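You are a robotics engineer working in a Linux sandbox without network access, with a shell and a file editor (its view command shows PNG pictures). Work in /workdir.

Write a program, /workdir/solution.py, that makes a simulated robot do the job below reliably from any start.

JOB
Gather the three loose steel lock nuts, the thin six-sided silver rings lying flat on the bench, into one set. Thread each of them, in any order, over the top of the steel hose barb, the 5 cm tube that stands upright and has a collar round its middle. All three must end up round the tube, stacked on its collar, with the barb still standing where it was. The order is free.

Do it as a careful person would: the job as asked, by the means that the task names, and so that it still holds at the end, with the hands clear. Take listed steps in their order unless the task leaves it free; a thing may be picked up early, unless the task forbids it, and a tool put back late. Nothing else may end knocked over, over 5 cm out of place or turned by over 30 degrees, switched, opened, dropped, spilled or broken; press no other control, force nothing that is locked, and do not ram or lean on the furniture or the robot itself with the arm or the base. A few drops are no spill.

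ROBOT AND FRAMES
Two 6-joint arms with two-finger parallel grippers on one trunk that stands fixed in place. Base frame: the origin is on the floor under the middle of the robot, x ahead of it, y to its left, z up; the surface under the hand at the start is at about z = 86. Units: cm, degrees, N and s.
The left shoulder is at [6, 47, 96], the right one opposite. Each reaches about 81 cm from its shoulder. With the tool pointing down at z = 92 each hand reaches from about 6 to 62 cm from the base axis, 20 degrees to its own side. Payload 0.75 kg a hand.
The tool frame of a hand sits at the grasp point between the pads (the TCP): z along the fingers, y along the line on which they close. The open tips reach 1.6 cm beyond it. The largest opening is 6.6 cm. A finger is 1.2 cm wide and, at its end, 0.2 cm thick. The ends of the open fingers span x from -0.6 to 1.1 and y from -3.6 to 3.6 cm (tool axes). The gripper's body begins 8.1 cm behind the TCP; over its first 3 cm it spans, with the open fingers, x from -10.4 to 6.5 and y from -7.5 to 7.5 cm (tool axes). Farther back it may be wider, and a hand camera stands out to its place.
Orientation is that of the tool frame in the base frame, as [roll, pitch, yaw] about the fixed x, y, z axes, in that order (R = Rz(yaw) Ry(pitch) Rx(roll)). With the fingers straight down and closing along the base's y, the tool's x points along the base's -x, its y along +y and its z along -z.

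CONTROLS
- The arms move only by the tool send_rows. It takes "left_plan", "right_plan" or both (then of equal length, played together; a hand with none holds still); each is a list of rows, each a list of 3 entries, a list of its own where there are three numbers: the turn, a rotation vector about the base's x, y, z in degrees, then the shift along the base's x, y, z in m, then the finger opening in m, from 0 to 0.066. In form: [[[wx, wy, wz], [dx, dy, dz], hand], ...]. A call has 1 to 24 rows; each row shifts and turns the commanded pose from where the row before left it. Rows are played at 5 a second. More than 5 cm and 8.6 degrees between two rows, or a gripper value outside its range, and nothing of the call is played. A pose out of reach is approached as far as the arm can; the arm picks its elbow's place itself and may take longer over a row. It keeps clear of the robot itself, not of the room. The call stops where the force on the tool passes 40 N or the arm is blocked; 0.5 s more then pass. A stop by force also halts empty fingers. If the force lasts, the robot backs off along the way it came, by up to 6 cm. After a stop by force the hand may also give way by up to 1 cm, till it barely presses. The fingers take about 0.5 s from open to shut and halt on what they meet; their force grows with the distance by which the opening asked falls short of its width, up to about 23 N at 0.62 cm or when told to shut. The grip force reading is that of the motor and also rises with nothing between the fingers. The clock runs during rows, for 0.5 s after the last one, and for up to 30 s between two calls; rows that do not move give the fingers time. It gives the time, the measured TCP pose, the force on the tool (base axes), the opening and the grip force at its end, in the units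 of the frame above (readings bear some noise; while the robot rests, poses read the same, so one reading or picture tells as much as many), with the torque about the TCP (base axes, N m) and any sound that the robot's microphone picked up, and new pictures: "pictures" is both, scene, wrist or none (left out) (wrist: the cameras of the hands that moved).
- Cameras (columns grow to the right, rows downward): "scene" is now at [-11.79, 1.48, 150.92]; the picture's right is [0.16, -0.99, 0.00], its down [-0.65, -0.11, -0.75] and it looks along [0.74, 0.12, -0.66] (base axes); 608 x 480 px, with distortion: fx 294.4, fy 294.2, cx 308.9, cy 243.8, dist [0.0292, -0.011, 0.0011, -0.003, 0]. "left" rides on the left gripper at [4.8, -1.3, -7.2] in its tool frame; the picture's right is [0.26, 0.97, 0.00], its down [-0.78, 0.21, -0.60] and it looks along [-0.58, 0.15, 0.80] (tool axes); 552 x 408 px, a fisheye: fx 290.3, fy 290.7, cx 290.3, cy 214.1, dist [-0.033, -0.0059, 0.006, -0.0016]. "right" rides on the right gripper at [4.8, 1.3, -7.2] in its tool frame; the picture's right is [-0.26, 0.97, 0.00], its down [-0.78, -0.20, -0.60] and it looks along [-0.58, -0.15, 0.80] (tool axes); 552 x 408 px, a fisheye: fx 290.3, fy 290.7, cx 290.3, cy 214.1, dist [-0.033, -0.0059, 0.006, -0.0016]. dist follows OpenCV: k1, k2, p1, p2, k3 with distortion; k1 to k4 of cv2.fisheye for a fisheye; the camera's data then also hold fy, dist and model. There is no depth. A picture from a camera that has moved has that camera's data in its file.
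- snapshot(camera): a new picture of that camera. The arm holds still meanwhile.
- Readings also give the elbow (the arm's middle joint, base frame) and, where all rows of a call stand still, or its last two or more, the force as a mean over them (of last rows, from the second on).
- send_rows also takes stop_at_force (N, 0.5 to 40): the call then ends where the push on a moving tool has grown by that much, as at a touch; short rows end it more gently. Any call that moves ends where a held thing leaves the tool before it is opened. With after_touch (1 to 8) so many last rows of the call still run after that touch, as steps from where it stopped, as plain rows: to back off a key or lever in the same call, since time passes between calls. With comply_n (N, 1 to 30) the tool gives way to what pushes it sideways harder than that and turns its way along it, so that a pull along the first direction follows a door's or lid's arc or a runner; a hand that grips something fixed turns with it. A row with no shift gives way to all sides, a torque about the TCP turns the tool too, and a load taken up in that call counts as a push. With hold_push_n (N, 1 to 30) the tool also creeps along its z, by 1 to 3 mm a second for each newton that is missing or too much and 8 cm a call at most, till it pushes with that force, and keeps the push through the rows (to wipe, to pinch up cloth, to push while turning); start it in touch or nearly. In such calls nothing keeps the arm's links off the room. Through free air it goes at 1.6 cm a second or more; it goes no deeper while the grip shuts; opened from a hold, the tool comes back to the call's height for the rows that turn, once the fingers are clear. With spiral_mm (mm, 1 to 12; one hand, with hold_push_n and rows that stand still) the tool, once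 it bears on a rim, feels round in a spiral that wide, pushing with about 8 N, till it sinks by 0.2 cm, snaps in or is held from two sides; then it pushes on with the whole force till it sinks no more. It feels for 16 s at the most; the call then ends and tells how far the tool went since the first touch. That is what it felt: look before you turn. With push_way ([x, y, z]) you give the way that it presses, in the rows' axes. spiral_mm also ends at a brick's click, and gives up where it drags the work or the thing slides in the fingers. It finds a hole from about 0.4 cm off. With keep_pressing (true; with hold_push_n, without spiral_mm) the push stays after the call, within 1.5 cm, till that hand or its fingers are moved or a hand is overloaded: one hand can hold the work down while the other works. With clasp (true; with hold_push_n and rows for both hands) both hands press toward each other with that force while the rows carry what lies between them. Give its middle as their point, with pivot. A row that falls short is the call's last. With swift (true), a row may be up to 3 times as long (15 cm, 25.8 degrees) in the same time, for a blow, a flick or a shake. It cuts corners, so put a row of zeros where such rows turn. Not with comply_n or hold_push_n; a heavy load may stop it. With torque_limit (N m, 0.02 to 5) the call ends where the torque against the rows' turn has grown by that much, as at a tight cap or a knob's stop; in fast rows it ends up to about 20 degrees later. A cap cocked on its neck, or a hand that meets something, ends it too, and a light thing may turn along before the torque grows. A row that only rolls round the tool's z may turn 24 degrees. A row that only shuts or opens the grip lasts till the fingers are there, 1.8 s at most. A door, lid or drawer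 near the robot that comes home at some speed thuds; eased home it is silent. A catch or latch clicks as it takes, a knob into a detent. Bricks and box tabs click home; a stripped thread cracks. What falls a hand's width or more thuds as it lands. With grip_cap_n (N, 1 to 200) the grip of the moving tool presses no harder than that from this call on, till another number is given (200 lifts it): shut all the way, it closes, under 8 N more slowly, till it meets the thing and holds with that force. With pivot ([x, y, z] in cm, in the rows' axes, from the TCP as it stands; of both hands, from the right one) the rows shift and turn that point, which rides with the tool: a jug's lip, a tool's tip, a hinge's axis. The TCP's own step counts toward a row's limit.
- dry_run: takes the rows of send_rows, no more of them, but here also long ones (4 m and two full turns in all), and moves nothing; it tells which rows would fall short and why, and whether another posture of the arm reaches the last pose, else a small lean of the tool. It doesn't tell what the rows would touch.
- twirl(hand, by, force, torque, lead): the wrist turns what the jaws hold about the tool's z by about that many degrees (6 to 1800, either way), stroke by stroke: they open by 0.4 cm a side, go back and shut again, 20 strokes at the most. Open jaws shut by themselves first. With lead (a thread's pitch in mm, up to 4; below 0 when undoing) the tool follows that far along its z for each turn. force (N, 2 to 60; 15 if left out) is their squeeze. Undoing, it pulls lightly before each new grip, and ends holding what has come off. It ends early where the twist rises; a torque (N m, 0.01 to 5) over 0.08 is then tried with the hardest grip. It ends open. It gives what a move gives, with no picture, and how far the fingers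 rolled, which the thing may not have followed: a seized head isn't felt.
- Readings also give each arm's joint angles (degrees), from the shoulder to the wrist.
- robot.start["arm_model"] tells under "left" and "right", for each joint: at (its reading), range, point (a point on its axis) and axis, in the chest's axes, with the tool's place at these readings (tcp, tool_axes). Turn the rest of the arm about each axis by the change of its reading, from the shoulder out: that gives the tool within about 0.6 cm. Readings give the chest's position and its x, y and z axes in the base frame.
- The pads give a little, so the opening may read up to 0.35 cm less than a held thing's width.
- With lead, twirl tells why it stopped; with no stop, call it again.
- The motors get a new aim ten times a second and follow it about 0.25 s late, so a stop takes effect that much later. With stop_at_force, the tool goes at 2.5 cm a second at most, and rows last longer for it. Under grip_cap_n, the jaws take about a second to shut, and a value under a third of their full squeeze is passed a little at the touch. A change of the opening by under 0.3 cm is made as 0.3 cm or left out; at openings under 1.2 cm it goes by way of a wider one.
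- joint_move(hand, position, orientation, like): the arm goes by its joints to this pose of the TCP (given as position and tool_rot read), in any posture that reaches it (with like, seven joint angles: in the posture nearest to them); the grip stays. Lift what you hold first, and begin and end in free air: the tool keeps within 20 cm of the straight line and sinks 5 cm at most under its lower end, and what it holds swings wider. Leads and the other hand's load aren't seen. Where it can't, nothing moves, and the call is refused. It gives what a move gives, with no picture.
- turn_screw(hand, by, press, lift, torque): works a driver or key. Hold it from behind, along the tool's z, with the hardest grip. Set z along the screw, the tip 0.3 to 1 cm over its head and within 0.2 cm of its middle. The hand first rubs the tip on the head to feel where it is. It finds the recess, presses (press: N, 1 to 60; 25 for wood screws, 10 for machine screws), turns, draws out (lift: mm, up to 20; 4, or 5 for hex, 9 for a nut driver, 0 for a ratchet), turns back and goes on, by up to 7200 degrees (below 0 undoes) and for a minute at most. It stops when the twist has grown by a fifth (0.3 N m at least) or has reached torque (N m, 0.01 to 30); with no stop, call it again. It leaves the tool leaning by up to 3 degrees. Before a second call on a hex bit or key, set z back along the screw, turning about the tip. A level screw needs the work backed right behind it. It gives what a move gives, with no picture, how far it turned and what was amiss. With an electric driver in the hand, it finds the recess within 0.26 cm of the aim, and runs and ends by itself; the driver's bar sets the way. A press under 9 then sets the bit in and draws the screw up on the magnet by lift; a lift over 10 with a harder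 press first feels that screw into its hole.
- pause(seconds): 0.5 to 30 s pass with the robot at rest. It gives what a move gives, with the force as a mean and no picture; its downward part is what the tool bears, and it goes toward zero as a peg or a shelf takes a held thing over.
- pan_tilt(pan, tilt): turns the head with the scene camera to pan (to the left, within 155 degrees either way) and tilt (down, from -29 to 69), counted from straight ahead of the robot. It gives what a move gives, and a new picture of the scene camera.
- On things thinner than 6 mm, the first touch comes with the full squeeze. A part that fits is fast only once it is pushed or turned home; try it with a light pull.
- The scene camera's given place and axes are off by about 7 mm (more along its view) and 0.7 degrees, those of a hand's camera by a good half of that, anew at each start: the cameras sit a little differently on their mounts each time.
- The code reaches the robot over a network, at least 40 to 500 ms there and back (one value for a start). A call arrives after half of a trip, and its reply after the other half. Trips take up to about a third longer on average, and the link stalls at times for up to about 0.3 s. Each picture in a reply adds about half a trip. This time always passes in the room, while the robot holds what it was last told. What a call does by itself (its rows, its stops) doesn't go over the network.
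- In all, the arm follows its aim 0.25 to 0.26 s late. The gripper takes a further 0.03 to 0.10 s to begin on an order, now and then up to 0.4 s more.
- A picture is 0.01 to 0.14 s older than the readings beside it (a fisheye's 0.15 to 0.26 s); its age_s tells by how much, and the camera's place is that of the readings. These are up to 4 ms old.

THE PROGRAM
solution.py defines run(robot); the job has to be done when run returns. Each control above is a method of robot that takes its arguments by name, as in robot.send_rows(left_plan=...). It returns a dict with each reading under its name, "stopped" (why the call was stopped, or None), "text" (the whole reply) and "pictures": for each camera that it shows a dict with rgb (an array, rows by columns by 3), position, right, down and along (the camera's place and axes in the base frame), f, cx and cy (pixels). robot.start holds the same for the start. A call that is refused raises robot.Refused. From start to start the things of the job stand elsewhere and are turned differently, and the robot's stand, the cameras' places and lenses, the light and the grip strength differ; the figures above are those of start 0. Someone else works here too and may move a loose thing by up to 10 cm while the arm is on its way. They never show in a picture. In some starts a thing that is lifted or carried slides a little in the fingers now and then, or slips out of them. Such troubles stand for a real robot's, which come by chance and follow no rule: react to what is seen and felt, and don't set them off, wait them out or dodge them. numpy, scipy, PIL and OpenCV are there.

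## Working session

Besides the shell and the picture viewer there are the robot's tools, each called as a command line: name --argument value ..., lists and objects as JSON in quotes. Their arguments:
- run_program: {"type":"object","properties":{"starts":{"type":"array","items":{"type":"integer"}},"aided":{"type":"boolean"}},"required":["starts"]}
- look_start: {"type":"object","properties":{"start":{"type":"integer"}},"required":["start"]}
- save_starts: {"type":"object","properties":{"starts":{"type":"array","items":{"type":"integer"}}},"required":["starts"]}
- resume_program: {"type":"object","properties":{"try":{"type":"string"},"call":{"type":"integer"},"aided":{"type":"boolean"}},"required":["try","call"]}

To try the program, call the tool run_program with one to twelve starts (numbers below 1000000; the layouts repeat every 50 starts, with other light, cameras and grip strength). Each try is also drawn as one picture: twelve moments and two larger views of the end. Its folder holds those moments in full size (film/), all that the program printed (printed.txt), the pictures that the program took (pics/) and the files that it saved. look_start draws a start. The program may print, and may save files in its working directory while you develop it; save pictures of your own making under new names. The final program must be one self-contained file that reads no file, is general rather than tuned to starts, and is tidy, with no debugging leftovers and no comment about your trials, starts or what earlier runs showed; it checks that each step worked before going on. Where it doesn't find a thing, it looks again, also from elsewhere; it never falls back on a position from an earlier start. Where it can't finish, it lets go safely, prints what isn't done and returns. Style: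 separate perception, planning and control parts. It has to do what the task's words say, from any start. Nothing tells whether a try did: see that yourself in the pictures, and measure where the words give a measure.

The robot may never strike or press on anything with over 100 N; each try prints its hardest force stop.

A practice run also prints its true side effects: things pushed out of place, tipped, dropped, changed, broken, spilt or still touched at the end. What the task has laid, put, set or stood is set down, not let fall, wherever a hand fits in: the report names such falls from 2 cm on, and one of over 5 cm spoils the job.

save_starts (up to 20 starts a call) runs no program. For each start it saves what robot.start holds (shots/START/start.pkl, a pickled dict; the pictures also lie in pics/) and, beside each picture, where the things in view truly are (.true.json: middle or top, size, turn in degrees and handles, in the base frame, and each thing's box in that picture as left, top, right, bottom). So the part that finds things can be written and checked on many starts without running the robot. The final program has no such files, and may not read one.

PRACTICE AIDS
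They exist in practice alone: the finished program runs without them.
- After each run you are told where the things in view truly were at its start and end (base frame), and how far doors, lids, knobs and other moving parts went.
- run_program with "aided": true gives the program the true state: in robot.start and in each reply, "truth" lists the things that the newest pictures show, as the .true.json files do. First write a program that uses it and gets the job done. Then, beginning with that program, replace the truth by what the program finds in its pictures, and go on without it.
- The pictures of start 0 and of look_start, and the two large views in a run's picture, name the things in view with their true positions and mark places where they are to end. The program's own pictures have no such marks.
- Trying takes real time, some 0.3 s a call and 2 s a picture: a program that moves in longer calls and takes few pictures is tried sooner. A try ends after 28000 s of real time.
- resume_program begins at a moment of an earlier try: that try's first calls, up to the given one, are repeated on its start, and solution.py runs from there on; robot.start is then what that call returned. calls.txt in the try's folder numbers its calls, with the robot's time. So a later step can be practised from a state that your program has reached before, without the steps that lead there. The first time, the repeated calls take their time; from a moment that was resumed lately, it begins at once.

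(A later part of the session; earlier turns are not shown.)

run_program --starts '[50,57,72,77]' --aided true

```text
start 50: the program ran to its end; ended at 351 s after 177 calls; force stops 0; side effects: none; picture: runs/012_start50/film.png
truly, at the start (base frame, cm): steel lock nut middle [30.7, 18.0, 86.2], turned 82.0 degrees; steel hose barb middle [45.6, -9.4, 88.6], turned -124.0 degrees; steel lock nut middle [43.5, -12.1, 86.2], turned 152.0 degrees; steel lock nut middle [39.5, 1.6, 86.2], turned -170.0 degrees; parts scale tare button middle [53.9, 31.0, 87.9], slid to -0.0 (shut 0.0, open 0.2); blue plastic cradle middle [59.4, -1.6, 86.4], turned -113.0 degrees; green tray for passed parts middle [57.5, -27.5, 87.1], turned -90.0 degrees; brass nozzle middle [59.8, -24.1, 87.1], turned 164.0 degrees; threaded brass nipple middle [62.1, -2.7, 86.9], turned 178.0 degrees; brass nozzle middle [59.8, -27.4, 87.1], turned -42.0 degrees; brass nozzle middle [59.7, -29.9, 87.1], turned 90.0 degrees; white flanged bearing middle [60.9, 2.9, 86.4], turned -90.0 degrees; white plastic roller middle [62.4, 0.3, 86.5], turned -68.0 degrees; brass nozzle middle [65.6, -3.4, 86.7], turned -171.0 degrees; brass fork contact middle [62.5, 6.8, 86.6], turned -166.0 degrees; threaded nickel sleeve middle [65.3, 0.2, 86.7], turned -174.0 degrees
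truly, at the end (base frame, cm): steel lock nut middle [45.4, -9.5, 88.6], turned 9.0 degrees; steel hose barb middle [45.6, -9.4, 88.6], turned -124.0 degrees; steel lock nut middle [45.6, -9.5, 89.0], turned 128.0 degrees; steel lock nut middle [45.5, -9.4, 89.4], turned 178.0 degrees; parts scale tare button middle [53.9, 31.0, 87.9], slid to -0.0 (shut 0.0, open 0.2); sponge middle [45.0, 63.0, 87.6]; green tray for passed parts middle [57.5, -27.5, 87.1], turned -90.0 degrees; brass nozzle middle [59.7, -29.9, 87.1], turned 90.0 degrees; brass nozzle middle [59.8, -27.4, 87.1], turned -42.0 degrees; brass nozzle middle [59.8, -24.1, 87.1], turned 164.0 degrees; ink pad middle [55.0, -59.0, 86.7], turned -90.0 degrees; parts scale middle [62.5, 36.5, 86.9], turned -90.0 degrees; threaded brass nipple middle [57.7, 57.0, 87.3], turned 46.0 degrees; pen middle [64.2, -42.5, 86.5], turned -86.0 degrees; steel tray for unwashed parts middle [59.5, 56.5, 86.9], turned -90.0 degrees; brass nozzle middle [62.1, 53.1, 87.1], turned -116.0 degrees
truly, parts that move: parts scale tare button slides from 0 (shut) to 2 (open) mm: -0 at the start, -0 to -0 on the way, -0 at the end; vice jaw slides from 0 (shut) to 80 (open) mm: 0 at the start, 0 to 0 on the way, 0 at the end
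), ('nut', 45.6, -9.4, 92.0, 0)]
       likeness 0.9596854978972557
 322.2 r settle     tip [45.46 -9.07 91.52] miss [ 0.03  0.11 -0.04] q [-0.02 -0.36  0.57 -0.05 -0.52 -0.09] w 1.72 [0.3, 0.3, 4.2]
 323.7 r settle     tip [45.44 -9.1  91.35] miss [ 0.01  0.08 -0.17] q [-0.15 -0.32  0.25  0.38 -0.09 -0.32] w 1.72 [15.5, 11.0, 0.0]
 325.1 r settle     tip [45.5  -9.22 91.36] miss [ 0.07 -0.04  0.01] q [-0.01 -0.13  0.31  0.42 -0.34 -0.16] w 1.72 [13.1, 13.2, -1.1]
 326.5 r settle     tip [45.47 -9.21 91.43] miss [ 0.04 -0.03  0.07] q [ 0.12  0.19 -0.28 -0.36  0.38  0.55] w 1.72 [13.2, 13.8, 0.4]
 328.4 r enter      tip [45.51 -9.28 91.07] miss [ 0.08 -0.11  0.11] q [ 0.15  0.18 -0.13 -0.08  0.09  0.53] w 1.72 [2.8, 1.4, 6.7]
 330.4 r enter      tip [45.47 -9.18 90.45] miss [ 0.04 -0.    0.08] q [-0.07  0.13 -0.09  0.32  0.22 -0.5 ] w 1.72 [2.5, 1.1, 4.9]
 331.4 r LOOK 44 enter off [-0.    0.3  -0.54  0.72  0.86 -0.49] ((142, 126), 0.29) [ 0.01 -0.01  0.01  0.    0.03 -0.02] w 1.72 [('nut', 45.4, -9.5, 88.6, 0), ('arb', 45.6, -9.4, 88.6, 0), ('nut', 45.6, -9.5, 89.0, 0), ('nut', 45.6, -9.4, 90.4, 0)]
       enter [ 0.02 -0.   -0.75] [(array([0.16, 0.02, 0.75]), 1.1673870086669922)]
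 333.8 r seat       tip [45.56 -9.31 90.15] miss [ 0.13 -0.13  0.16] q [ 0.19  0.19 -0.03 -0.02 -0.01  0.05] w 1.72 [0.9, 1.7, 6.9]
 335.8 r seat       tip [45.42 -9.2  89.66] miss [-0.01 -0.02  0.1 ] q [ 0.06  0.22 -0.25 -0.24  0.24  0.38] w 1.72 [3.7, 1.7, 5.8]
 336.8 r LOOK 45 seat off [-0.    0.3  -0.54  0.72  0.86 -0.49] ((140, 120), 0.23) [-0.01  0.01 -0.01  0.01 -0.03 -0.  ] w 1.72 [('nut', 45.4, -9.5, 88.6, 0), ('arb', 45.6, -9.4, 88.6, 0), ('nut', 45.6, -9.5, 89.0, 0), ('nut', 45.5, -9.4, 89.6, 0)]
 341.8 r seat       tip [45.5  -9.23 92.49] miss [ 0.07 -0.05  0.03] q [ 0.08 -0.14  0.36  0.13 -0.47 -0.13] w 3.30 [-0.7, -2.3, -8.3]
 343.4 r rise       tip [45.41 -9.25 94.17] miss [-0.09 -0.01 -0.13] q [-0.06 -0.03 -0.13  0.04 -0.04  0.06] w 3.30 [-0.2, -0.7, -9.4]
 345.1 r travel     tip [ 43.49 -12.82  94.42] miss [ 0.15 -0.17  0.12] q [ 0.22  0.25 -0.22  0.06  0.31  0.24] w 3.30 [13.6, 10.8, 0.4]
 346.1 r LOOK 46 seat off [-0.    0.3  -0.55  0.73  0.85 -0.48] ((90, 83), 0.18) [ 0.01  0.   -0.   -0.01  0.    0.  ] w 3.30 []
       barb (array([45.35, -9.21, 91.1 ]), 1.3196303844451904) [45.41 -9.21 91.1 ] 1.0
 350.8 r travel     tip [ 26.76 -35.87 102.5 ] miss [-0.22  0.14  0.43] q [-0.86  1.68 -0.43  0.36  0.7  -0.97] w 3.30 [8.4, 4.5, 3.9]
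3 of 3 nuts are on the barb.

start 57: the program ran to its end; ended at 647 s after 319 calls; force stops 0; side effects: none; picture: runs/012_start57/film.png
truly, at the start (base frame, cm): steel lock nut middle [35.1, 14.8, 86.2], turned 163.0 degrees; steel hose barb middle [51.8, -4.8, 88.6], turned 43.0 degrees; steel lock nut middle [28.7, -14.2, 86.2], turned 118.0 degrees; steel lock nut middle [28.2, -1.8, 86.2], turned 44.0 degrees; parts scale tare button middle [53.9, 26.0, 87.9], slid to -0.0 (shut 0.0, open 0.2); bronze bush middle [58.3, -4.0, 86.5], turned -90.0 degrees; brass fork contact middle [62.5, 1.8, 86.6], turned -166.0 degrees; blue plastic cradle middle [59.4, -6.6, 86.4], turned -113.0 degrees; nickel pipe union middle [63.8, -0.4, 86.7], turned 173.0 degrees; white plastic roller middle [62.4, -4.7, 86.5], turned -68.0 degrees; parts scale middle [62.5, 31.5, 86.9], turned -90.0 degrees; threaded brass nipple middle [62.1, -7.7, 86.9], turned 178.0 degrees; green tray for passed parts middle [57.5, -32.5, 87.1], turned -90.0 degrees; threaded nickel sleeve middle [65.3, -4.8, 86.7], turned -174.0 degrees; brass nozzle middle [59.8, -29.1, 87.1], turned 164.0 degrees; knurled brass screw middle [68.5, 0.8, 86.5], turned -168.0 degrees
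truly, at the end (base frame, cm): steel lock nut middle [51.7, -4.9, 89.4], turned 119.0 degrees; steel hose barb middle [51.8, -4.8, 88.6], turned 43.0 degrees; sponge middle [45.0, 58.0, 87.6]; green tray for passed parts middle [57.5, -32.5, 87.1], turned -90.0 degrees; brass nozzle middle [59.7, -34.9, 87.1], turned 90.0 degrees; brass nozzle middle [59.8, -32.4, 87.1], turned -42.0 degrees; brass nozzle middle [59.8, -29.1, 87.1], turned 164.0 degrees; threaded brass nipple middle [57.7, 52.0, 87.3], turned 46.0 degrees; parts scale middle [62.5, 31.5, 86.9], turned -90.0 degrees; steel tray for unwashed parts middle [59.5, 51.5, 86.9], turned -90.0 degrees; ink pad middle [55.0, -64.0, 86.7], turned -90.0 degrees; pen middle [64.2, -47.5, 86.5], turned -86.0 degrees; threaded brass nipple middle [62.0, 55.0, 87.3], turned 82.0 degrees
truly, parts that move: parts scale tare button slides from 0 (shut) to 2 (open) mm: -0 at the start, -0 to -0 on the way, -0 at the end
4966538269774 0.036087357175720355 0.83099764585495
 620.1 r settle     tip [51.64 -4.1  91.99] miss [ 0.03 -0.04 -0.07] q [ 0.17 -0.09  0.01 -0.42 -0.03  0.35] w 1.71 [-18.5, -16.7, -3.0]
 621.2 r LOOK 87 thread off [ 0.   -0.13  0.11  1.98 -1.08 -5.4 ] ((91, 87), 0.1) [ 0.01 -0.01  0.   -0.01  0.    0.02] w 1.71 [('nut', 51.8, -4.8, 92.1, 1), ('arb', 51.8, -4.8, 88.6, 0), ('nut', 51.7, -4.9, 88.6, 0), ('nut', 51.7, -4.8, 89.0, 0)]
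       likeness 0.9390690996505048
 623.2 r settle     tip [51.62 -4.04 91.65] miss [0.   0.02 0.09] q [ 0.03 -0.02  0.2  -0.13 -0.21  0.11] w 1.71 [-0.1, -0.6, 4.4]
 625.2 r enter      tip [51.57 -4.1  90.93] miss [-0.04 -0.04 -0.04] q [ 0.01 -0.02  0.03  0.01 -0.21 -0.09] w 1.71 [5.2, 2.6, 5.5]
 627.0 r enter      tip [51.57 -4.11 90.35] miss [-0.04 -0.05 -0.02] q [-0.04  0.03 -0.01  0.18 -0.17 -0.25] w 1.71 [4.4, 2.8, 6.4]
 628.0 r LOOK 88 enter off [ 0.   -0.13  0.11  1.97 -1.08 -5.4 ] ((118, 111), 0.09) [ 0.01  0.   -0.   -0.02 -0.    0.01] w 1.71 [('nut', 51.7, -4.8, 90.3, 1), ('arb', 51.8, -4.8, 88.6, 1), ('nut', 51.7, -4.9, 88.7, 1), ('nut', 51.6, -4.8, 89.0, 1)]
       enter [-0.08 -0.04 -0.89] [(array([ 0.25, -0.01,  0.89]), 1.055389404296875)]
 630.0 r seat       tip [51.5  -4.14 89.92] miss [-0.07 -0.06  0.  ] q [-0.07  0.1  -0.11  0.28 -0.14 -0.45] w 1.71 [3.0, 2.5, 5.0]
 631.6 r seat       tip [51.53 -4.15 89.39] miss [-0.08 -0.09 -0.17] q [ 0.01 -0.1  -0.02  0.04 -0.29  0.04] w 1.71 [-3.4, -1.4, 4.0]
 632.6 r LOOK 89 seat off [ 0.   -0.13  0.11  1.97 -1.08 -5.4 ] ((131, 114), 0.11) [ 0.    0.    0.   -0.   -0.01  0.04] w 1.71 [('nut', 51.7, -4.9, 89.4, 1), ('arb', 51.8, -4.8, 88.6, 0), ('nut', 51.7, -4.9, 88.6, 0), ('nut', 51.7, -4.8, 89.0, 0)]
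 637.3 r seat       tip [51.44 -4.07 91.65] miss [-0.17 -0.01 -0.81] q [-0.1  -0.36 -0.77 -0.04  0.61  0.13] w 3.32 [-0.1, -1.0, -8.9]
 639.1 r rise       tip [51.38 -4.12 93.89] miss [-0.06 -0.05 -0.41] q [-0.03 -0.12 -0.47  0.08  0.31 -0.33] w 3.32 [-1.7, -0.1, -8.4]
 640.8 r travel     tip [49.55 -7.53 94.23] miss [ 0.04 -0.01 -0.07] q [ 0.06 -0.2   0.26 -0.07 -0.25 -0.19] w 3.32 [17.8, 16.2, 0.3]
 641.8 r LOOK 90 seat off [ 0.   -0.11  0.11  1.93 -1.09 -5.41] ((76, 73), 0.1) [-0.01 -0.01  0.   -0.03  0.03 -0.05] w 3.32 []
       barb (array([51.73, -3.99, 91.1 ]), 1.8000507354736328) [51.65 -4.09 91.1 ] 1.0
 646.9 r travel     tip [ 26.81 -36.08 102.77] miss [-0.18 -0.07  0.71] q [-0.09  1.95 -0.12  0.16  0.24  0.39] w 3.32 [9.9, 5.3, 4.7]
3 of 3 nuts are on the barb.

start 72: the program ran to its end; ended at 374 s after 217 calls; force stops 0; side effects: none; picture: runs/012_start72/film.png
truly, at the start (base frame, cm): steel lock nut middle [27.8, 17.5, 86.2], turned 16.0 degrees; steel hose barb middle [32.8, -13.7, 88.6], turned -127.0 degrees; steel lock nut middle [28.9, -12.7, 86.2], turned -152.0 degrees; steel lock nut middle [21.7, -0.9, 86.2], turned -97.0 degrees; parts scale tare button middle [48.9, 26.0, 87.9], slid to -0.0 (shut 0.0, open 0.2); bronze bush middle [53.3, -4.0, 86.5], turned -90.0 degrees; blue plastic cradle middle [54.4, -6.6, 86.4], turned -113.0 degrees; threaded brass nipple middle [57.1, -7.7, 86.9], turned 178.0 degrees; white flanged bearing middle [55.9, -2.1, 86.4], turned -90.0 degrees; white plastic roller middle [57.4, -4.7, 86.5], turned -68.0 degrees; brass nozzle middle [54.8, -29.1, 87.1], turned 164.0 degrees; green tray for passed parts middle [52.5, -32.5, 87.1], turned -90.0 degrees; brass fork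 contact middle [57.5, 1.8, 86.6], turned -166.0 degrees; brass nozzle middle [60.6, -8.4, 86.7], turned -171.0 degrees; brass nozzle middle [54.8, -32.4, 87.1], turned -42.0 degrees; threaded nickel sleeve middle [60.3, -4.8, 86.7], turned -174.0 degrees
truly, at the end (base frame, cm): steel lock nut middle [32.9, -13.7, 88.6], turned 26.0 degrees; steel hose barb middle [32.8, -13.7, 88.6], turned -127.0 degrees; steel lock nut middle [32.8, -13.5, 89.0], turned -154.0 degrees; steel lock nut middle [32.8, -13.7, 89.4], turned -93.0 degrees; parts scale tare button middle [48.9, 26.0, 87.9], slid to -0.0 (shut 0.0, open 0.2); sponge middle [40.0, 58.0, 87.6]; green tray for passed parts middle [52.5, -32.5, 87.1], turned -90.0 degrees; brass nozzle middle [54.7, -34.9, 87.1], turned 90.0 degrees; brass nozzle middle [54.8, -32.4, 87.1], turned -42.0 degrees; brass nozzle middle [54.8, -29.1, 87.1], turned 164.0 degrees; threaded brass nipple middle [52.6, 52.1, 87.3], turned 46.0 degrees; parts scale middle [57.5, 31.5, 86.9], turned -90.0 degrees; bronze bush middle [52.5, 54.5, 86.9], turned -99.0 degrees; steel tray for unwashed parts middle [54.5, 51.5, 86.9], turned -90.0 degrees; brass nozzle middle [57.1, 48.1, 87.1], turned -116.0 degrees; pen middle [59.2, -47.5, 86.5], turned -86.0 degrees
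truly, parts that move: parts scale tare button slides from 0 (shut) to 2 (open) mm: -0 at the start, -0 to -0 on the way, -0 at the end
9250073 1.0
 351.7 r settle     tip [ 32.46 -13.27  91.85] miss [-0.06 -0.05 -0.21] q [ 0.22 -0.08 -0.23 -0.7   0.35  0.82] w 1.71 [-8.8, -11.8, 0.5]
 352.6 r LOOK 51 thread off [-0.    0.34 -0.5   1.46  0.78  2.25] ((88, 86), 0.19) [ 0.02 -0.01 -0.01  0.02 -0.    0.02] w 1.71 [('nut', 32.9, -13.7, 88.6, 0), ('arb', 32.8, -13.7, 88.6, 0), ('nut', 32.8, -13.5, 89.0, 0), ('nut', 32.7, -13.7, 91.9, 0)]
       likeness 0.9737672011179183
 354.2 r settle     tip [ 32.52 -13.19  91.5 ] miss [ 0.    0.04 -0.06] q [ 0.24 -0.11  0.13 -0.84  0.07  1.  ] w 1.71 [-1.6, -0.1, 5.0]
 355.8 r enter      tip [ 32.64 -13.23  91.09] miss [ 0.13 -0.01  0.13] q [ 0.16  0.02  0.26 -0.16 -0.24  0.35] w 1.71 [0.9, 1.9, 7.8]
 357.6 r enter      tip [ 32.62 -13.22  90.5 ] miss [0.11 0.   0.14] q [ 0.1   0.02  0.27 -0.08 -0.28  0.39] w 1.71 [2.1, 0.9, 6.9]
 358.4 r LOOK 52 enter off [-0.    0.35 -0.5   1.46  0.79  2.25] ((139, 139), 0.15) [-0.01  0.02 -0.01 -0.03 -0.02 -0.01] w 1.71 [('nut', 32.9, -13.7, 88.6, 0), ('arb', 32.8, -13.7, 88.6, 0), ('nut', 32.8, -13.5, 89.0, 0), ('nut', 32.9, -13.7, 90.5, 0)]
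       enter [ 0.09 -0.02 -0.7 ] [(array([ 0.03, -0.16,  0.7 ]), 0.9253218173980713)]
 360.3 r seat       tip [ 32.6  -13.27  90.11] miss [ 0.03 -0.03  0.09] q [ 0.04  0.05  0.16 -0.1  -0.32  0.33] w 1.71 [1.4, 2.0, 8.2]
 361.9 r seat       tip [ 32.59 -13.28  89.67] miss [ 0.07 -0.05  0.1 ] q [ 0.06  0.09  0.11  0.04 -0.23  0.04] w 1.71 [1.1, 1.9, 7.4]
 362.8 r LOOK 53 seat off [-0.    0.34 -0.5   1.46  0.78  2.25] ((138, 136), 0.17) [ 0.01 -0.04  0.01  0.01  0.02  0.02] w 1.71 [('nut', 32.9, -13.7, 88.6, 0), ('arb', 32.8, -13.7, 88.6, 0), ('nut', 32.8, -13.5, 89.0, 0), ('nut', 32.8, -13.7, 89.7, 0)]
 366.9 r seat       tip [ 32.48 -13.28  92.47] miss [-0.04 -0.05  0.  ] q [ 0.    0.21 -0.32  0.11  0.31 -0.06] w 3.33 [0.3, 0.6, -11.1]
 368.3 r rise       tip [ 32.48 -13.24  94.24] miss [ 0.    0.04 -0.06] q [ 0.03 -0.09  0.   -0.1   0.13  0.13] w 3.33 [-0.4, 2.1, -10.3]
 369.7 r travel     tip [ 29.15 -15.1   94.55] miss [0.28 0.   0.25] q [ 0.21  0.1   0.24  0.43 -0.   -0.38] w 3.33 [8.6, 12.3, -1.9]
 370.6 r LOOK 54 seat off [-0.    0.33 -0.52  1.45  0.78  2.24] ((78, 78), 0.11) [ 0.01  0.01  0.01 -0.01  0.   -0.03] w 3.33 []
       barb (array([ 32.43, -13.24,  91.1 ]), 1.4726330041885376) [ 32.5  -13.27  91.1 ] 1.0
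 373.9 r travel     tip [ 27.08 -36.03 102.72] miss [ 0.11 -0.03  0.66] q [ 0.18  0.58  0.71  0.02 -0.3  -0.12] w 3.33 [8.4, 9.8, 4.6]
3 of 3 nuts are on the barb.

start 77: the program ran to its end; ended at 386 s after 224 calls; force stops 0; side effects: none; picture: runs/012_start77/film.png
truly, at the start (base frame, cm): steel lock nut middle [31.1, 11.5, 86.2], turned 73.0 degrees; steel hose barb middle [27.2, 9.7, 88.6], turned 132.0 degrees; steel lock nut middle [36.6, -20.6, 86.2], turned -57.0 degrees; steel lock nut middle [23.5, 16.7, 86.2], turned 12.0 degrees; parts scale tare button middle [48.9, 31.0, 87.9], slid to -0.0 (shut 0.0, open 0.2); green tray for passed parts middle [52.5, -27.5, 87.1], turned -90.0 degrees; brass nozzle middle [54.8, -24.1, 87.1], turned 164.0 degrees; brass nozzle middle [54.8, -27.4, 87.1], turned -42.0 degrees; blue plastic cradle middle [54.4, -1.6, 86.4], turned -113.0 degrees; brass nozzle middle [54.7, -29.9, 87.1], turned 90.0 degrees; threaded brass nipple middle [57.1, -2.7, 86.9], turned 178.0 degrees; parts scale middle [57.5, 36.5, 86.9], turned -90.0 degrees; brass fork contact middle [57.5, 6.8, 86.6], turned -166.0 degrees; white plastic roller middle [57.4, 0.3, 86.5], turned -68.0 degrees; brass nozzle middle [60.6, -3.4, 86.7], turned -171.0 degrees; nickel pipe union middle [58.8, 4.6, 86.7], turned 173.0 degrees
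truly, at the end (base frame, cm): steel lock nut middle [27.4, 9.9, 89.0], turned 93.0 degrees; steel hose barb middle [27.3, 10.0, 88.6], turned 132.0 degrees; steel lock nut middle [27.3, 9.9, 89.4], turned -4.0 degrees; steel lock nut middle [27.2, 10.0, 88.6], turned 33.0 degrees; parts scale tare button middle [48.9, 31.0, 87.9], slid to -0.0 (shut 0.0, open 0.2); sponge middle [40.0, 63.0, 87.6]; green tray for passed parts middle [52.5, -27.5, 87.1], turned -90.0 degrees; bronze bush middle [52.1, 52.5, 86.9], turned -136.0 degrees; brass nozzle middle [54.7, -29.9, 87.1], turned 90.0 degrees; parts scale middle [57.5, 36.5, 86.9], turned -90.0 degrees; brass nozzle middle [54.8, -27.4, 87.1], turned -42.0 degrees; brass nozzle middle [54.8, -24.1, 87.1], turned 164.0 degrees; threaded brass nipple middle [52.7, 57.0, 87.3], turned 46.0 degrees; steel tray for unwashed parts middle [54.5, 56.5, 86.9], turned -90.0 degrees; brass nozzle middle [57.1, 53.1, 87.1], turned -116.0 degrees; ink pad middle [50.0, -59.0, 86.7], turned -90.0 degrees
truly, parts that move: parts scale tare button slides from 0 (shut) to 2 (open) mm: -0 at the start, -0 to -0 on the way, -0 at the end; lid of the ink pad turns from 0 (shut) to 180 (open) degrees: 180 at the start, 180 to 180 on the way, 180 at the end
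s [-0.    0.07 -0.25] q [ 0.06 -0.16 -0.24 -0.2   0.56 -0.19] w 1.73 [-6.6, -21.1, -3.2]
 361.1 r LOOK 58 thread off [ 0.   -0.09  0.24 -0.31 -0.04  1.07] ((64, 46), 0.44) [ 0.01 -0.   -0.    0.01 -0.    0.  ] w 1.73 [('nut', 27.3, 9.6, 89.0, 0), ('arb', 27.2, 9.7, 88.6, 0), ('nut', 27.2, 9.8, 91.8, 0), ('nut', 27.1, 9.7, 88.6, 0)]
       likeness 0.9737051444368581
 362.6 r settle     tip [26.98  9.71 91.65] miss [-0.05  0.17  0.09] q [-0.07 -0.13  0.33 -0.1   0.02 -0.01] w 1.73 [1.2, 3.5, 5.9]
 363.8 r settle     tip [27.01  9.6  91.95] miss [-0.02  0.06  0.3 ] q [ 0.02  0.19  0.19 -0.22 -0.13  0.25] w 1.73 [3.0, 12.8, -5.2]
 365.9 r enter      tip [27.22  9.43 91.06] miss [ 0.19 -0.1   0.1 ] q [ 0.11  0.18 -0.2   0.36  0.1  -0.44] w 1.73 [1.2, 4.5, 6.1]
 367.7 r enter      tip [27.1   9.48 90.44] miss [ 0.07 -0.06  0.07] q [ 0.06  0.02  0.16  0.05 -0.31  0.01] w 1.73 [1.2, 1.1, 5.4]
 368.5 r LOOK 59 enter off [ 0.   -0.09  0.24 -0.31 -0.04  1.07] ((79, 64), 0.4) [-0.  0. -0.  0. -0.  0.] w 1.73 [('nut', 27.3, 9.6, 89.0, 0), ('arb', 27.2, 9.7, 88.6, 0), ('nut', 27.2, 9.7, 90.3, 0), ('nut', 27.1, 9.7, 88.6, 0)]
       enter [ 0.07 -0.07 -0.77] [(array([0.09, 0.07, 0.77]), 1.3144208192825317)]
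 370.5 r seat       tip [26.97  9.36 89.8 ] miss [-0.1  -0.14 -0.18] q [-0.02  0.19 -0.65 -0.06  0.37 -0.07] w 1.73 [2.4, 5.8, 5.4]
 371.9 r seat       tip [27.09  9.46 89.66] miss [ 0.06 -0.07  0.1 ] q [ 0.04  0.25 -0.31  0.18  0.2  -0.04] w 1.73 [-3.8, -12.3, 1.3]
 372.7 r LOOK 60 seat off [ 0.   -0.09  0.24 -0.31 -0.04  1.07] ((84, 60), 0.42) [ 0.   -0.    0.    0.    0.01  0.01] w 1.73 [('nut', 27.4, 9.8, 89.0, 4), ('arb', 27.3, 9.9, 88.6, 4), ('nut', 27.2, 9.7, 89.6, 0), ('nut', 27.2, 9.9, 88.7, 4)]
 377.5 r seat       tip [27.04  9.62 92.66] miss [0.01 0.08 0.2 ] q [-0.07  0.07  0.16  0.2   0.01 -0.02] w 3.33 [-0.1, -1.6, -9.7]
 378.9 r rise       tip [27.1   9.75 94.53] miss [0.05 0.13 0.23] q [ 0.02 -0.17  0.71 -0.08 -0.42  0.04] w 3.33 [-0.3, -1.0, -9.1]
 380.4 r travel     tip [24.83  6.38 94.82] miss [-0.01 -0.06  0.52] q [-0.03  0.71 -0.32  0.19  0.18 -0.13] w 3.33 [6.0, 22.1, 1.4]
 381.2 r LOOK 61 seat off [ 0.   -0.09  0.24 -0.31 -0.04  1.07] ((43, 36), 0.34) [ 0.    0.    0.   -0.01  0.   -0.02] w 3.33 []
       barb (array([27.24, 10.06, 91.1 ]), 1.4325730800628662) [27.29 10.08 91.1 ] 1.0
 386.3 r travel     tip [ 26.76 -35.45 103.3 ] miss [-0.21  0.56  1.24] q [-1.66  0.64  1.73  0.15 -1.37 -0.68] w 3.33 [7.9, 8.4, 5.4]
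3 of 3 nuts are on the barb.
```

```bash
cd /workdir; cat > dig.sh <<'E'
for d in "$@"; do echo "=== $d"; grep -v "^ *[0-9.]* [rl] [a-z_]* *tip\|LOOK\| seen \|^       barb (" $d/printed.txt | sed 's/np.float64//g; s/array//g' | python -c "
import sys,re
for l in sys.stdin: print(re.sub(r'(\d\.\d\d)\d+',r'\1',l.rstrip())[:${W:-330}])"; done
E
sh dig.sh runs/012*
```

```text
=== runs/012_start50
       mount 0.77
       barb votes [45.44 -9.13 91.1 ] 5.25 [(1, 45.4, -9.1, 1.69), (2, 45.4, -9.2, 1.45), (6, 59.8, -2.8, 1.51), (6, 45.4, -9.1, 0.95), (6, 59.6, -0.4, 0.81), (6, 56.4, 0.3, 0.57), (7, 45.4, -9.1, 1.17)]
       mount 0.81
       barb votes None 1.1 [(6, 60.4, 1.1, 0.78), (6, 60.3, 4.7, 0.63), (6, 46.4, -9.5, 0.62), (6, 57.1, 1.8, 0.56)]
       map {'right': ([45.44, -9.13, 91.1 ])} [([43.3, -11.9], 0.37, 0.02), ([31.4, 17.9], 0.32, 0.03), ([40.3, 1.5], 0.36, 0.02), ([63.3, 0.1], 0.14, 0.00)]
       grip 263.51 27.0 26.51 27.95
       grip 115.02 27.0 12.33 4.77
       hold -0.03 0.02 -0.04 -0.03 0.72
       likeness 0.96
       enter [ 0.01 -0.01 -0.74] [(([0.14, 0.05, 0.74]), 1.30)]
       grip 91.09 27.0 14.40 0.99
       hold -0.14 0.01 -0.03 -0.03 0.85
       likeness 0.95
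       enter [-0.02 -0.06 -0.79] [(([0.18, 0.11, 0.79]), 1.18)]
       grip 71.10 27.0 10.06 1.89
       hold -0.05 0.00 -0.02 -0.04 0.91
       likeness 0.95
       enter [ 0.02 -0.   -0.75] [(([0.16, 0.02, 0.75]), 1.16)]
3 of 3 nuts are on the barb.
=== runs/012_start57
       mount 0.77
       barb votes None 1.1 [(4, 21.7, -7.1, 0.58), (6, 51.7, -4.1, 1.54), (6, 59.7, -6.6, 1.54), (6, 59.4, -4.2, 1.13), (6, 62.3, -4.2, 0.76), (6, 59.4, -0.8, 0.62), (6, 58.3, -2.1, 0.56)]
       mount 0.77
       barb votes None 1.1 [(3, 21.8, 20.6, 0.62), (6, 52.4, -4.4, 1.37), (6, 59.9, 1.3, 0.73), (6, 56.7, -1.8, 0.68)]
       barb votes None 1.1 []
       barb votes None 1.1 []
       barb votes None 1.1 [(2, 52.2, -4.3, 1.75), (2, 59.6, -3.3, 1.06), (2, 56.4, -2.7, 0.8), (2, 59.5, 0.2, 0.66)]
       barb votes None 1.1 []
       barb votes None 1.1 [(2, 52.2, -4.3, 1.75), (2, 59.6, -3.3, 1.06), (2, 56.4, -2.7, 0.8), (2, 59.5, 0.2, 0.66)]
       barb votes None 1.1 [(1, 25.6, -13.1, 0.82)]
       barb votes None 1.1 [(1, 52.2, -4.3, 1.75), (1, 59.6, -3.3, 1.06), (1, 56.4, -2.7, 0.8), (1, 59.5, 0.2, 0.66)]
       barb votes None 1.1 [(1, 25.6, -13.1, 0.82), (2, 51.7, -4.1, 2.06)]
       barb votes None 1.1 [(0, 52.2, -4.3, 1.75), (0, 59.6, -3.3, 1.06), (0, 56.4, -2.7, 0.8), (0, 59.5, 0.2, 0.66)]
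       barb votes None 1.1 [(3, 61.0, -2.7, 0.95), (3, 60.9, 0.9, 0.65)]
       barb votes None 1.1 [(1, 25.6, -13.1, 0.82), (2, 51.7, -4.1, 2.06)]
       barb votes None 1.1 [(2, 61.0, -2.7, 0.95), (2, 60.9, 0.9, 0.65)]
       barb votes [51.67 -4.12 91.1 ] 2.79 [(0, 25.6, -13.1, 0.82), (1, 51.7, -4.1, 2.06), (3, 61.1, -7.8, 0.93), (3, 61.4, -5.7, 0.8), (3, 51.8, -3.9, 0.73), (3, 60.2, -3.8, 0.68), (3, 67.0, -8.6, 0.59), (3, 63.9, -5.6, 0.57), (3, 58.2, -5.1, 0.57), (3, 63.4, -9.3, 0.56)]
       map {'right': ([51.67, -4.12, 91.1 ])} [([28.6, -13.7], 0.36, 0.04), ([62.6, -3.9], 0.15, 0.00), ([60.9, -30.9], 0.06, 0.03), ([28.6, -1.6], 0.3, 0.02), ([35.3, 15.1], 0.37, 0.00)]
       grip 119.40 27.0 22.54 18.01
       hold 0.02 0.02 -0.06 0.03 0.87
       likeness 0.93
       enter [ 0.02 -0.   -0.88] [(([ 0.12, -0.03,  0.88]), 1.40)]
       grip 104.17 27.0 15.97 13.93
       hold 0.06 0.02 -0.04 -0.00 0.97
       likeness 0.95
       enter [ 0.06 -0.06 -0.85] [(([ 0.12, -0.04,  0.85]), 1.04)]
       grip 285.17 27.0 24.43 22.86
Trying again: no nut lies where one was expected
Trying again: no nut lies where one was expected
Trying again: no nut lies where one was expected
Trying again: no nut lies where one was expected
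Trying again: no nut lies where one was expected
Trying again: no nut lies where one was expected
Trying again: no nut lies where one was expected
Trying again: no nut lies where one was expected
Trying again: no nut lies where one was expected
       grip 284.55 27.0 23.06 24.18
       grip 87.62 27.0 14.68 13.79
       hold -0.05 0.03 -0.05 0.03 0.83
       likeness 0.93
       enter [-0.08 -0.04 -0.89] [(([ 0.25, -0.01,  0.89]), 1.05)]
3 of 3 nuts are on the barb.
=== runs/012_start72
       mount 0.97
       barb votes [ 32.5  -13.29  91.1 ] 5.73 [(0, 32.5, -13.4, 1.09), (1, 32.5, -13.3, 1.14), (1, 23.2, -10.8, 0.6), (2, 32.5, -13.3, 0.82), (3, 32.5, -13.3, 1.62), (5, 32.4, -13.3, 1.06), (5, 49.6, -3.6, 0.86), (5, 23.2, -1.1, 0.62), (5, 50.8, -5.0, 0.57), (6, 55.3, -6.7, 0.9)]
       mount 0.97
       barb votes None 1.1 [(1, 23.6, 13.5, 0.59), (5, 50.1, -2.4, 0.65), (5, 23.7, 1.6, 0.59), (6, 55.8, -2.6, 0.58), (6, 55.8, 0.9, 0.56)]
       map {'right': ([ 32.5 , -13.29,  91.1 ])} [([65.0, -7.6], 0.05, 0.01), ([27.8, 17.5], 0.34, 0.01), ([29.0, -12.6], 0.37, 0.03), ([21.7, -0.9], 0.35, 0.00), ([57.6, -5.0], 0.07, 0.01)]
       grip 256.87 27.0 27.97 28.89
       grip -2.52 27.0 8.67 11.92
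       hold 0.02 0.01 -0.03 -0.02 0.87
       likeness 0.96
       enter [ 0.03 -0.04 -0.75] [(([ 0.03, -0.12,  0.75]), 0.82)]
       grip 29.78 27.0 26.40 1.59
       hold -0.08 0.01 -0.03 -0.02 0.97
       likeness 0.97
       enter [ 0.07  0.02 -0.76] [(([-0.01, -0.18,  0.76]), 0.93)]
       grip 24.77 27.0 16.79 12.43
Trying again: the right arm was stopped: stopped in row 7 (right hand): the held thing left the tool; the commanded pose is now the measured one
       grip 14.64 27.0 22.77 3.20
Trying again: the right arm was stopped: stopped in row 6 (right hand): the held thing left the tool; the commanded pose is now the measured one
       grip 16.14 27.0 23.03 3.28
       hold -0.10 0.01 -0.02 -0.04 1.0
       likeness 0.97
       enter [ 0.09 -0.02 -0.7 ] [(([ 0.03, -0.16,  0.7 ]), 0.92)]
3 of 3 nuts are on the barb.
=== runs/012_start77
       mount 0.97
       barb votes None 1.1 [(5, 50.0, 0.1, 0.75), (6, 55.6, -3.1, 1.35), (6, 55.6, -0.7, 0.68)]
       mount 0.97
       barb votes [25.87  8.97 91.1 ] 4.52 [(1, 25.9, 8.9, 0.89), (2, 25.9, 9.0, 1.16), (4, 25.9, 9.0, 1.46), (5, 25.9, 9.1, 1.01), (5, 48.9, 0.7, 0.65), (6, 54.4, -2.5, 1.26), (6, 54.5, 0.1, 0.65)]
       map {'left': ([25.87,  8.97, 91.1 ])} [([57.5, 0.4], 0.12, 0.00), ([36.5, -20.6], 0.34, 0.01), ([22.3, 16.0], 0.34, 0.01), ([29.9, 10.7], 0.33, 0.02), ([56.1, -1.0], 0.16, 0.00)]
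       grip 250.44 27.0 29.92 5.14
       hold -0.10 -0.00 -0.03 -0.00 1.0
       likeness 0.98
       enter [ 0.04  0.05 -0.73] [(([ 0.1 , -0.04,  0.73]), 1.14)]
       grip 253.25 27.0 21.62 1.63
       hold -0.01 -0.01 -0.02 -0.00 0.97
       likeness 0.98
       enter [ 0.04 -0.1  -0.76] [(([ 0.03, -0.03,  0.76]), 0.94)]
       grip 62.73 27.0 27.82 28.30
Trying again: the right arm was stopped: stopped in row 12 (right hand): the held thing left the tool; the commanded pose is now the measured one
Trying again: no nut lies where one was expected
Trying again: there is no room to grip the nut
Trying again: no nut lies where one was expected
Trying again: there is no room to grip the nut
Trying again: there is no room to grip the nut
Trying again: no nut lies where one was expected
Trying again: no nut lies where one was expected
Trying again: no nut lies where one was expected
Trying again: no nut lies where one was expected
Trying again: no nut lies where one was expected
       grip 22.95 27.0 12.46 3.89
       hold 0.20 0.00 -0.03 -0.00 0.85
       likeness 0.97
       enter [ 0.07 -0.07 -0.77] [(([0.09, 0.07, 0.77]), 1.31)]
3 of 3 nuts are on the barb.
```

```bash
cd /workdir; f=runs/012_start57/printed.txt; n=$(grep -n "grip 285" $f | cut -d: -f1); tail -n +$((n-3)) $f | grep "LOOK\|seen\|Trying\|grip" | sed 's/off \[.*\] w/ w/' | cut -c1-260 | head -64
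```

```text
 345.6 l LOOK 47 sight  w 6.60 [('nut', 35.1, 14.8, 86.2, 0)]
       seen [([35.4, 15.12], 0.27, 0.043, -15), ([25.24, 12.56], 0.06, 0.056, 16)]
       grip 285.1736087191609 27.0 24.435530790332393 22.86589035644475
 352.6 l LOOK 48 sight  w 3.29 []
       seen [([26.53, 18.38], 0.07, 0.03, -22)]
Trying again: no nut lies where one was expected
 366.0 r LOOK 49 sight  w 6.60 []
       seen [([70.16, -7.37], 0.06, 0.037, 24)]
Trying again: no nut lies where one was expected
 371.2 r LOOK 50 look_from  w 6.60 [('arb', 51.8, -4.8, 88.6, 0), ('nut', 51.7, -4.9, 88.6, 0), ('nut', 51.7, -4.8, 89.0, 0)]
 376.2 r LOOK 51 sight  w 6.60 []
       seen [([70.23, -7.31], 0.06, 0.038, 22)]
Trying again: no nut lies where one was expected
 381.0 r LOOK 52 look_from  w 6.60 [('arb', 51.8, -4.8, 88.6, 0), ('nut', 51.7, -4.9, 88.6, 0), ('nut', 51.7, -4.8, 89.0, 0)]
 385.9 r LOOK 53 sight  w 6.60 []
       seen [([70.14, -7.39], 0.06, 0.036, 24)]
Trying again: no nut lies where one was expected
 390.7 r LOOK 54 look_from  w 6.60 [('arb', 51.8, -4.8, 88.6, 0), ('nut', 51.7, -4.9, 88.6, 0), ('nut', 51.7, -4.8, 89.0, 0)]
 395.5 r LOOK 55 look_from  w 6.60 []
 400.9 r LOOK 56 look_from  w 6.60 []
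 405.9 r LOOK 57 sight  w 6.60 []
       seen [([70.11, -7.33], 0.06, 0.035, 25)]
Trying again: no nut lies where one was expected
 410.9 r LOOK 58 look_from  w 6.60 [('arb', 51.8, -4.8, 88.6, 0), ('nut', 51.7, -4.9, 88.6, 0), ('nut', 51.7, -4.8, 89.0, 0)]
 415.9 r LOOK 59 sight  w 6.60 []
       seen [([70.1, -7.37], 0.06, 0.036, 25)]
Trying again: no nut lies where one was expected
 420.4 r LOOK 60 look_from  w 6.60 [('arb', 51.8, -4.8, 88.6, 0), ('nut', 51.7, -4.9, 88.6, 0), ('nut', 51.7, -4.8, 89.0, 0)]
 425.4 r LOOK 61 look_from  w 6.60 []
 430.7 r LOOK 62 look_from  w 6.60 []
 436.1 r LOOK 63 sight  w 6.60 []
       seen [([70.15, -7.35], 0.06, 0.041, 24)]
Trying again: no nut lies where one was expected
 440.6 r LOOK 64 look_from  w 6.60 [('arb', 51.8, -4.8, 88.6, 0), ('nut', 51.7, -4.9, 88.6, 0), ('nut', 51.7, -4.8, 89.0, 0)]
 445.4 r LOOK 65 look_from  w 6.60 []
 450.6 r LOOK 66 look_from  w 6.60 []
 455.7 r LOOK 67 sight  w 6.60 []
       seen [([70.13, -7.32], 0.06, 0.037, 24)]
Trying again: no nut lies where one was expected
 460.6 r LOOK 68 look_from  w 6.60 [('arb', 51.8, -4.8, 88.6, 0), ('nut', 51.7, -4.9, 88.6, 0), ('nut', 51.7, -4.8, 89.0, 0)]
 465.5 r LOOK 69 sight  w 6.60 []
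       seen [([70.12, -7.33], 0.05, 0.038, 23)]
Trying again: no nut lies where one was expected
 470.4 r LOOK 70 look_from  w 6.60 [('arb', 51.8, -4.8, 88.6, 0), ('nut', 51.7, -4.9, 88.6, 0), ('nut', 51.7, -4.8, 89.0, 0)]
 475.4 r LOOK 71 look_from  w 6.60 []
 480.5 r LOOK 72 look_from  w 6.60 []
 492.1 l LOOK 73 look_from off [-0.    0.16 -0.24 -1.36  0.25  0.2 ] None  w 6.60 []
 502.4 r LOOK 74 look_from  w 6.60 []
 507.9 r LOOK 75 look_from  w 6.60 []
 514.2 r LOOK 76 look_from  w 6.60 []
 525.3 l LOOK 77 look_from  w 6.60 []
 530.5 l LOOK 78 sight  w 6.60 [('nut', 39.7, 18.9, 86.2, 0)]
       seen [([39.92, 19.24], 0.25, 0.053, -15), ([26.81, 21.17], 0.07, 0.023, -11)]
       grip 284.55455460819553 27.0 23.0656845865117 24.18379831080733
 537.3 l LOOK 79 sight  w 3.29 [('nut', 39.7, 18.9, 86.2, 0)]
       seen [([39.91, 19.27], 0.27, 0.074, -15)]
 541.0 l LOOK 80 sight  w 3.29 [('nut', 39.7, 18.9, 86.2, 0)]
       seen [([39.95, 19.24], 0.23, 0.09, -15)]
 571.0 l LOOK 81 sight  w 3.25 [('nut', 31.6, -0.3, 86.2, 0)]
       seen [([32.0, -0.03], 0.48, 0.066, 27), ([25.58, 4.93], 0.06, 0.047, 25)]
 586.0 r LOOK 82 sight  w 6.60 [('nut', 31.6, -0.3, 86.2, 0)]
       seen [([31.39, 0.21], 0.45, 0.052, 28)]
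       grip 87.62006178725802 27.0 14.687565289701524 13.792954565839722
 592.6 r LOOK 83 sight  w 3.29 [('nut', 31.6, -0.3, 86.2, 0)]
```

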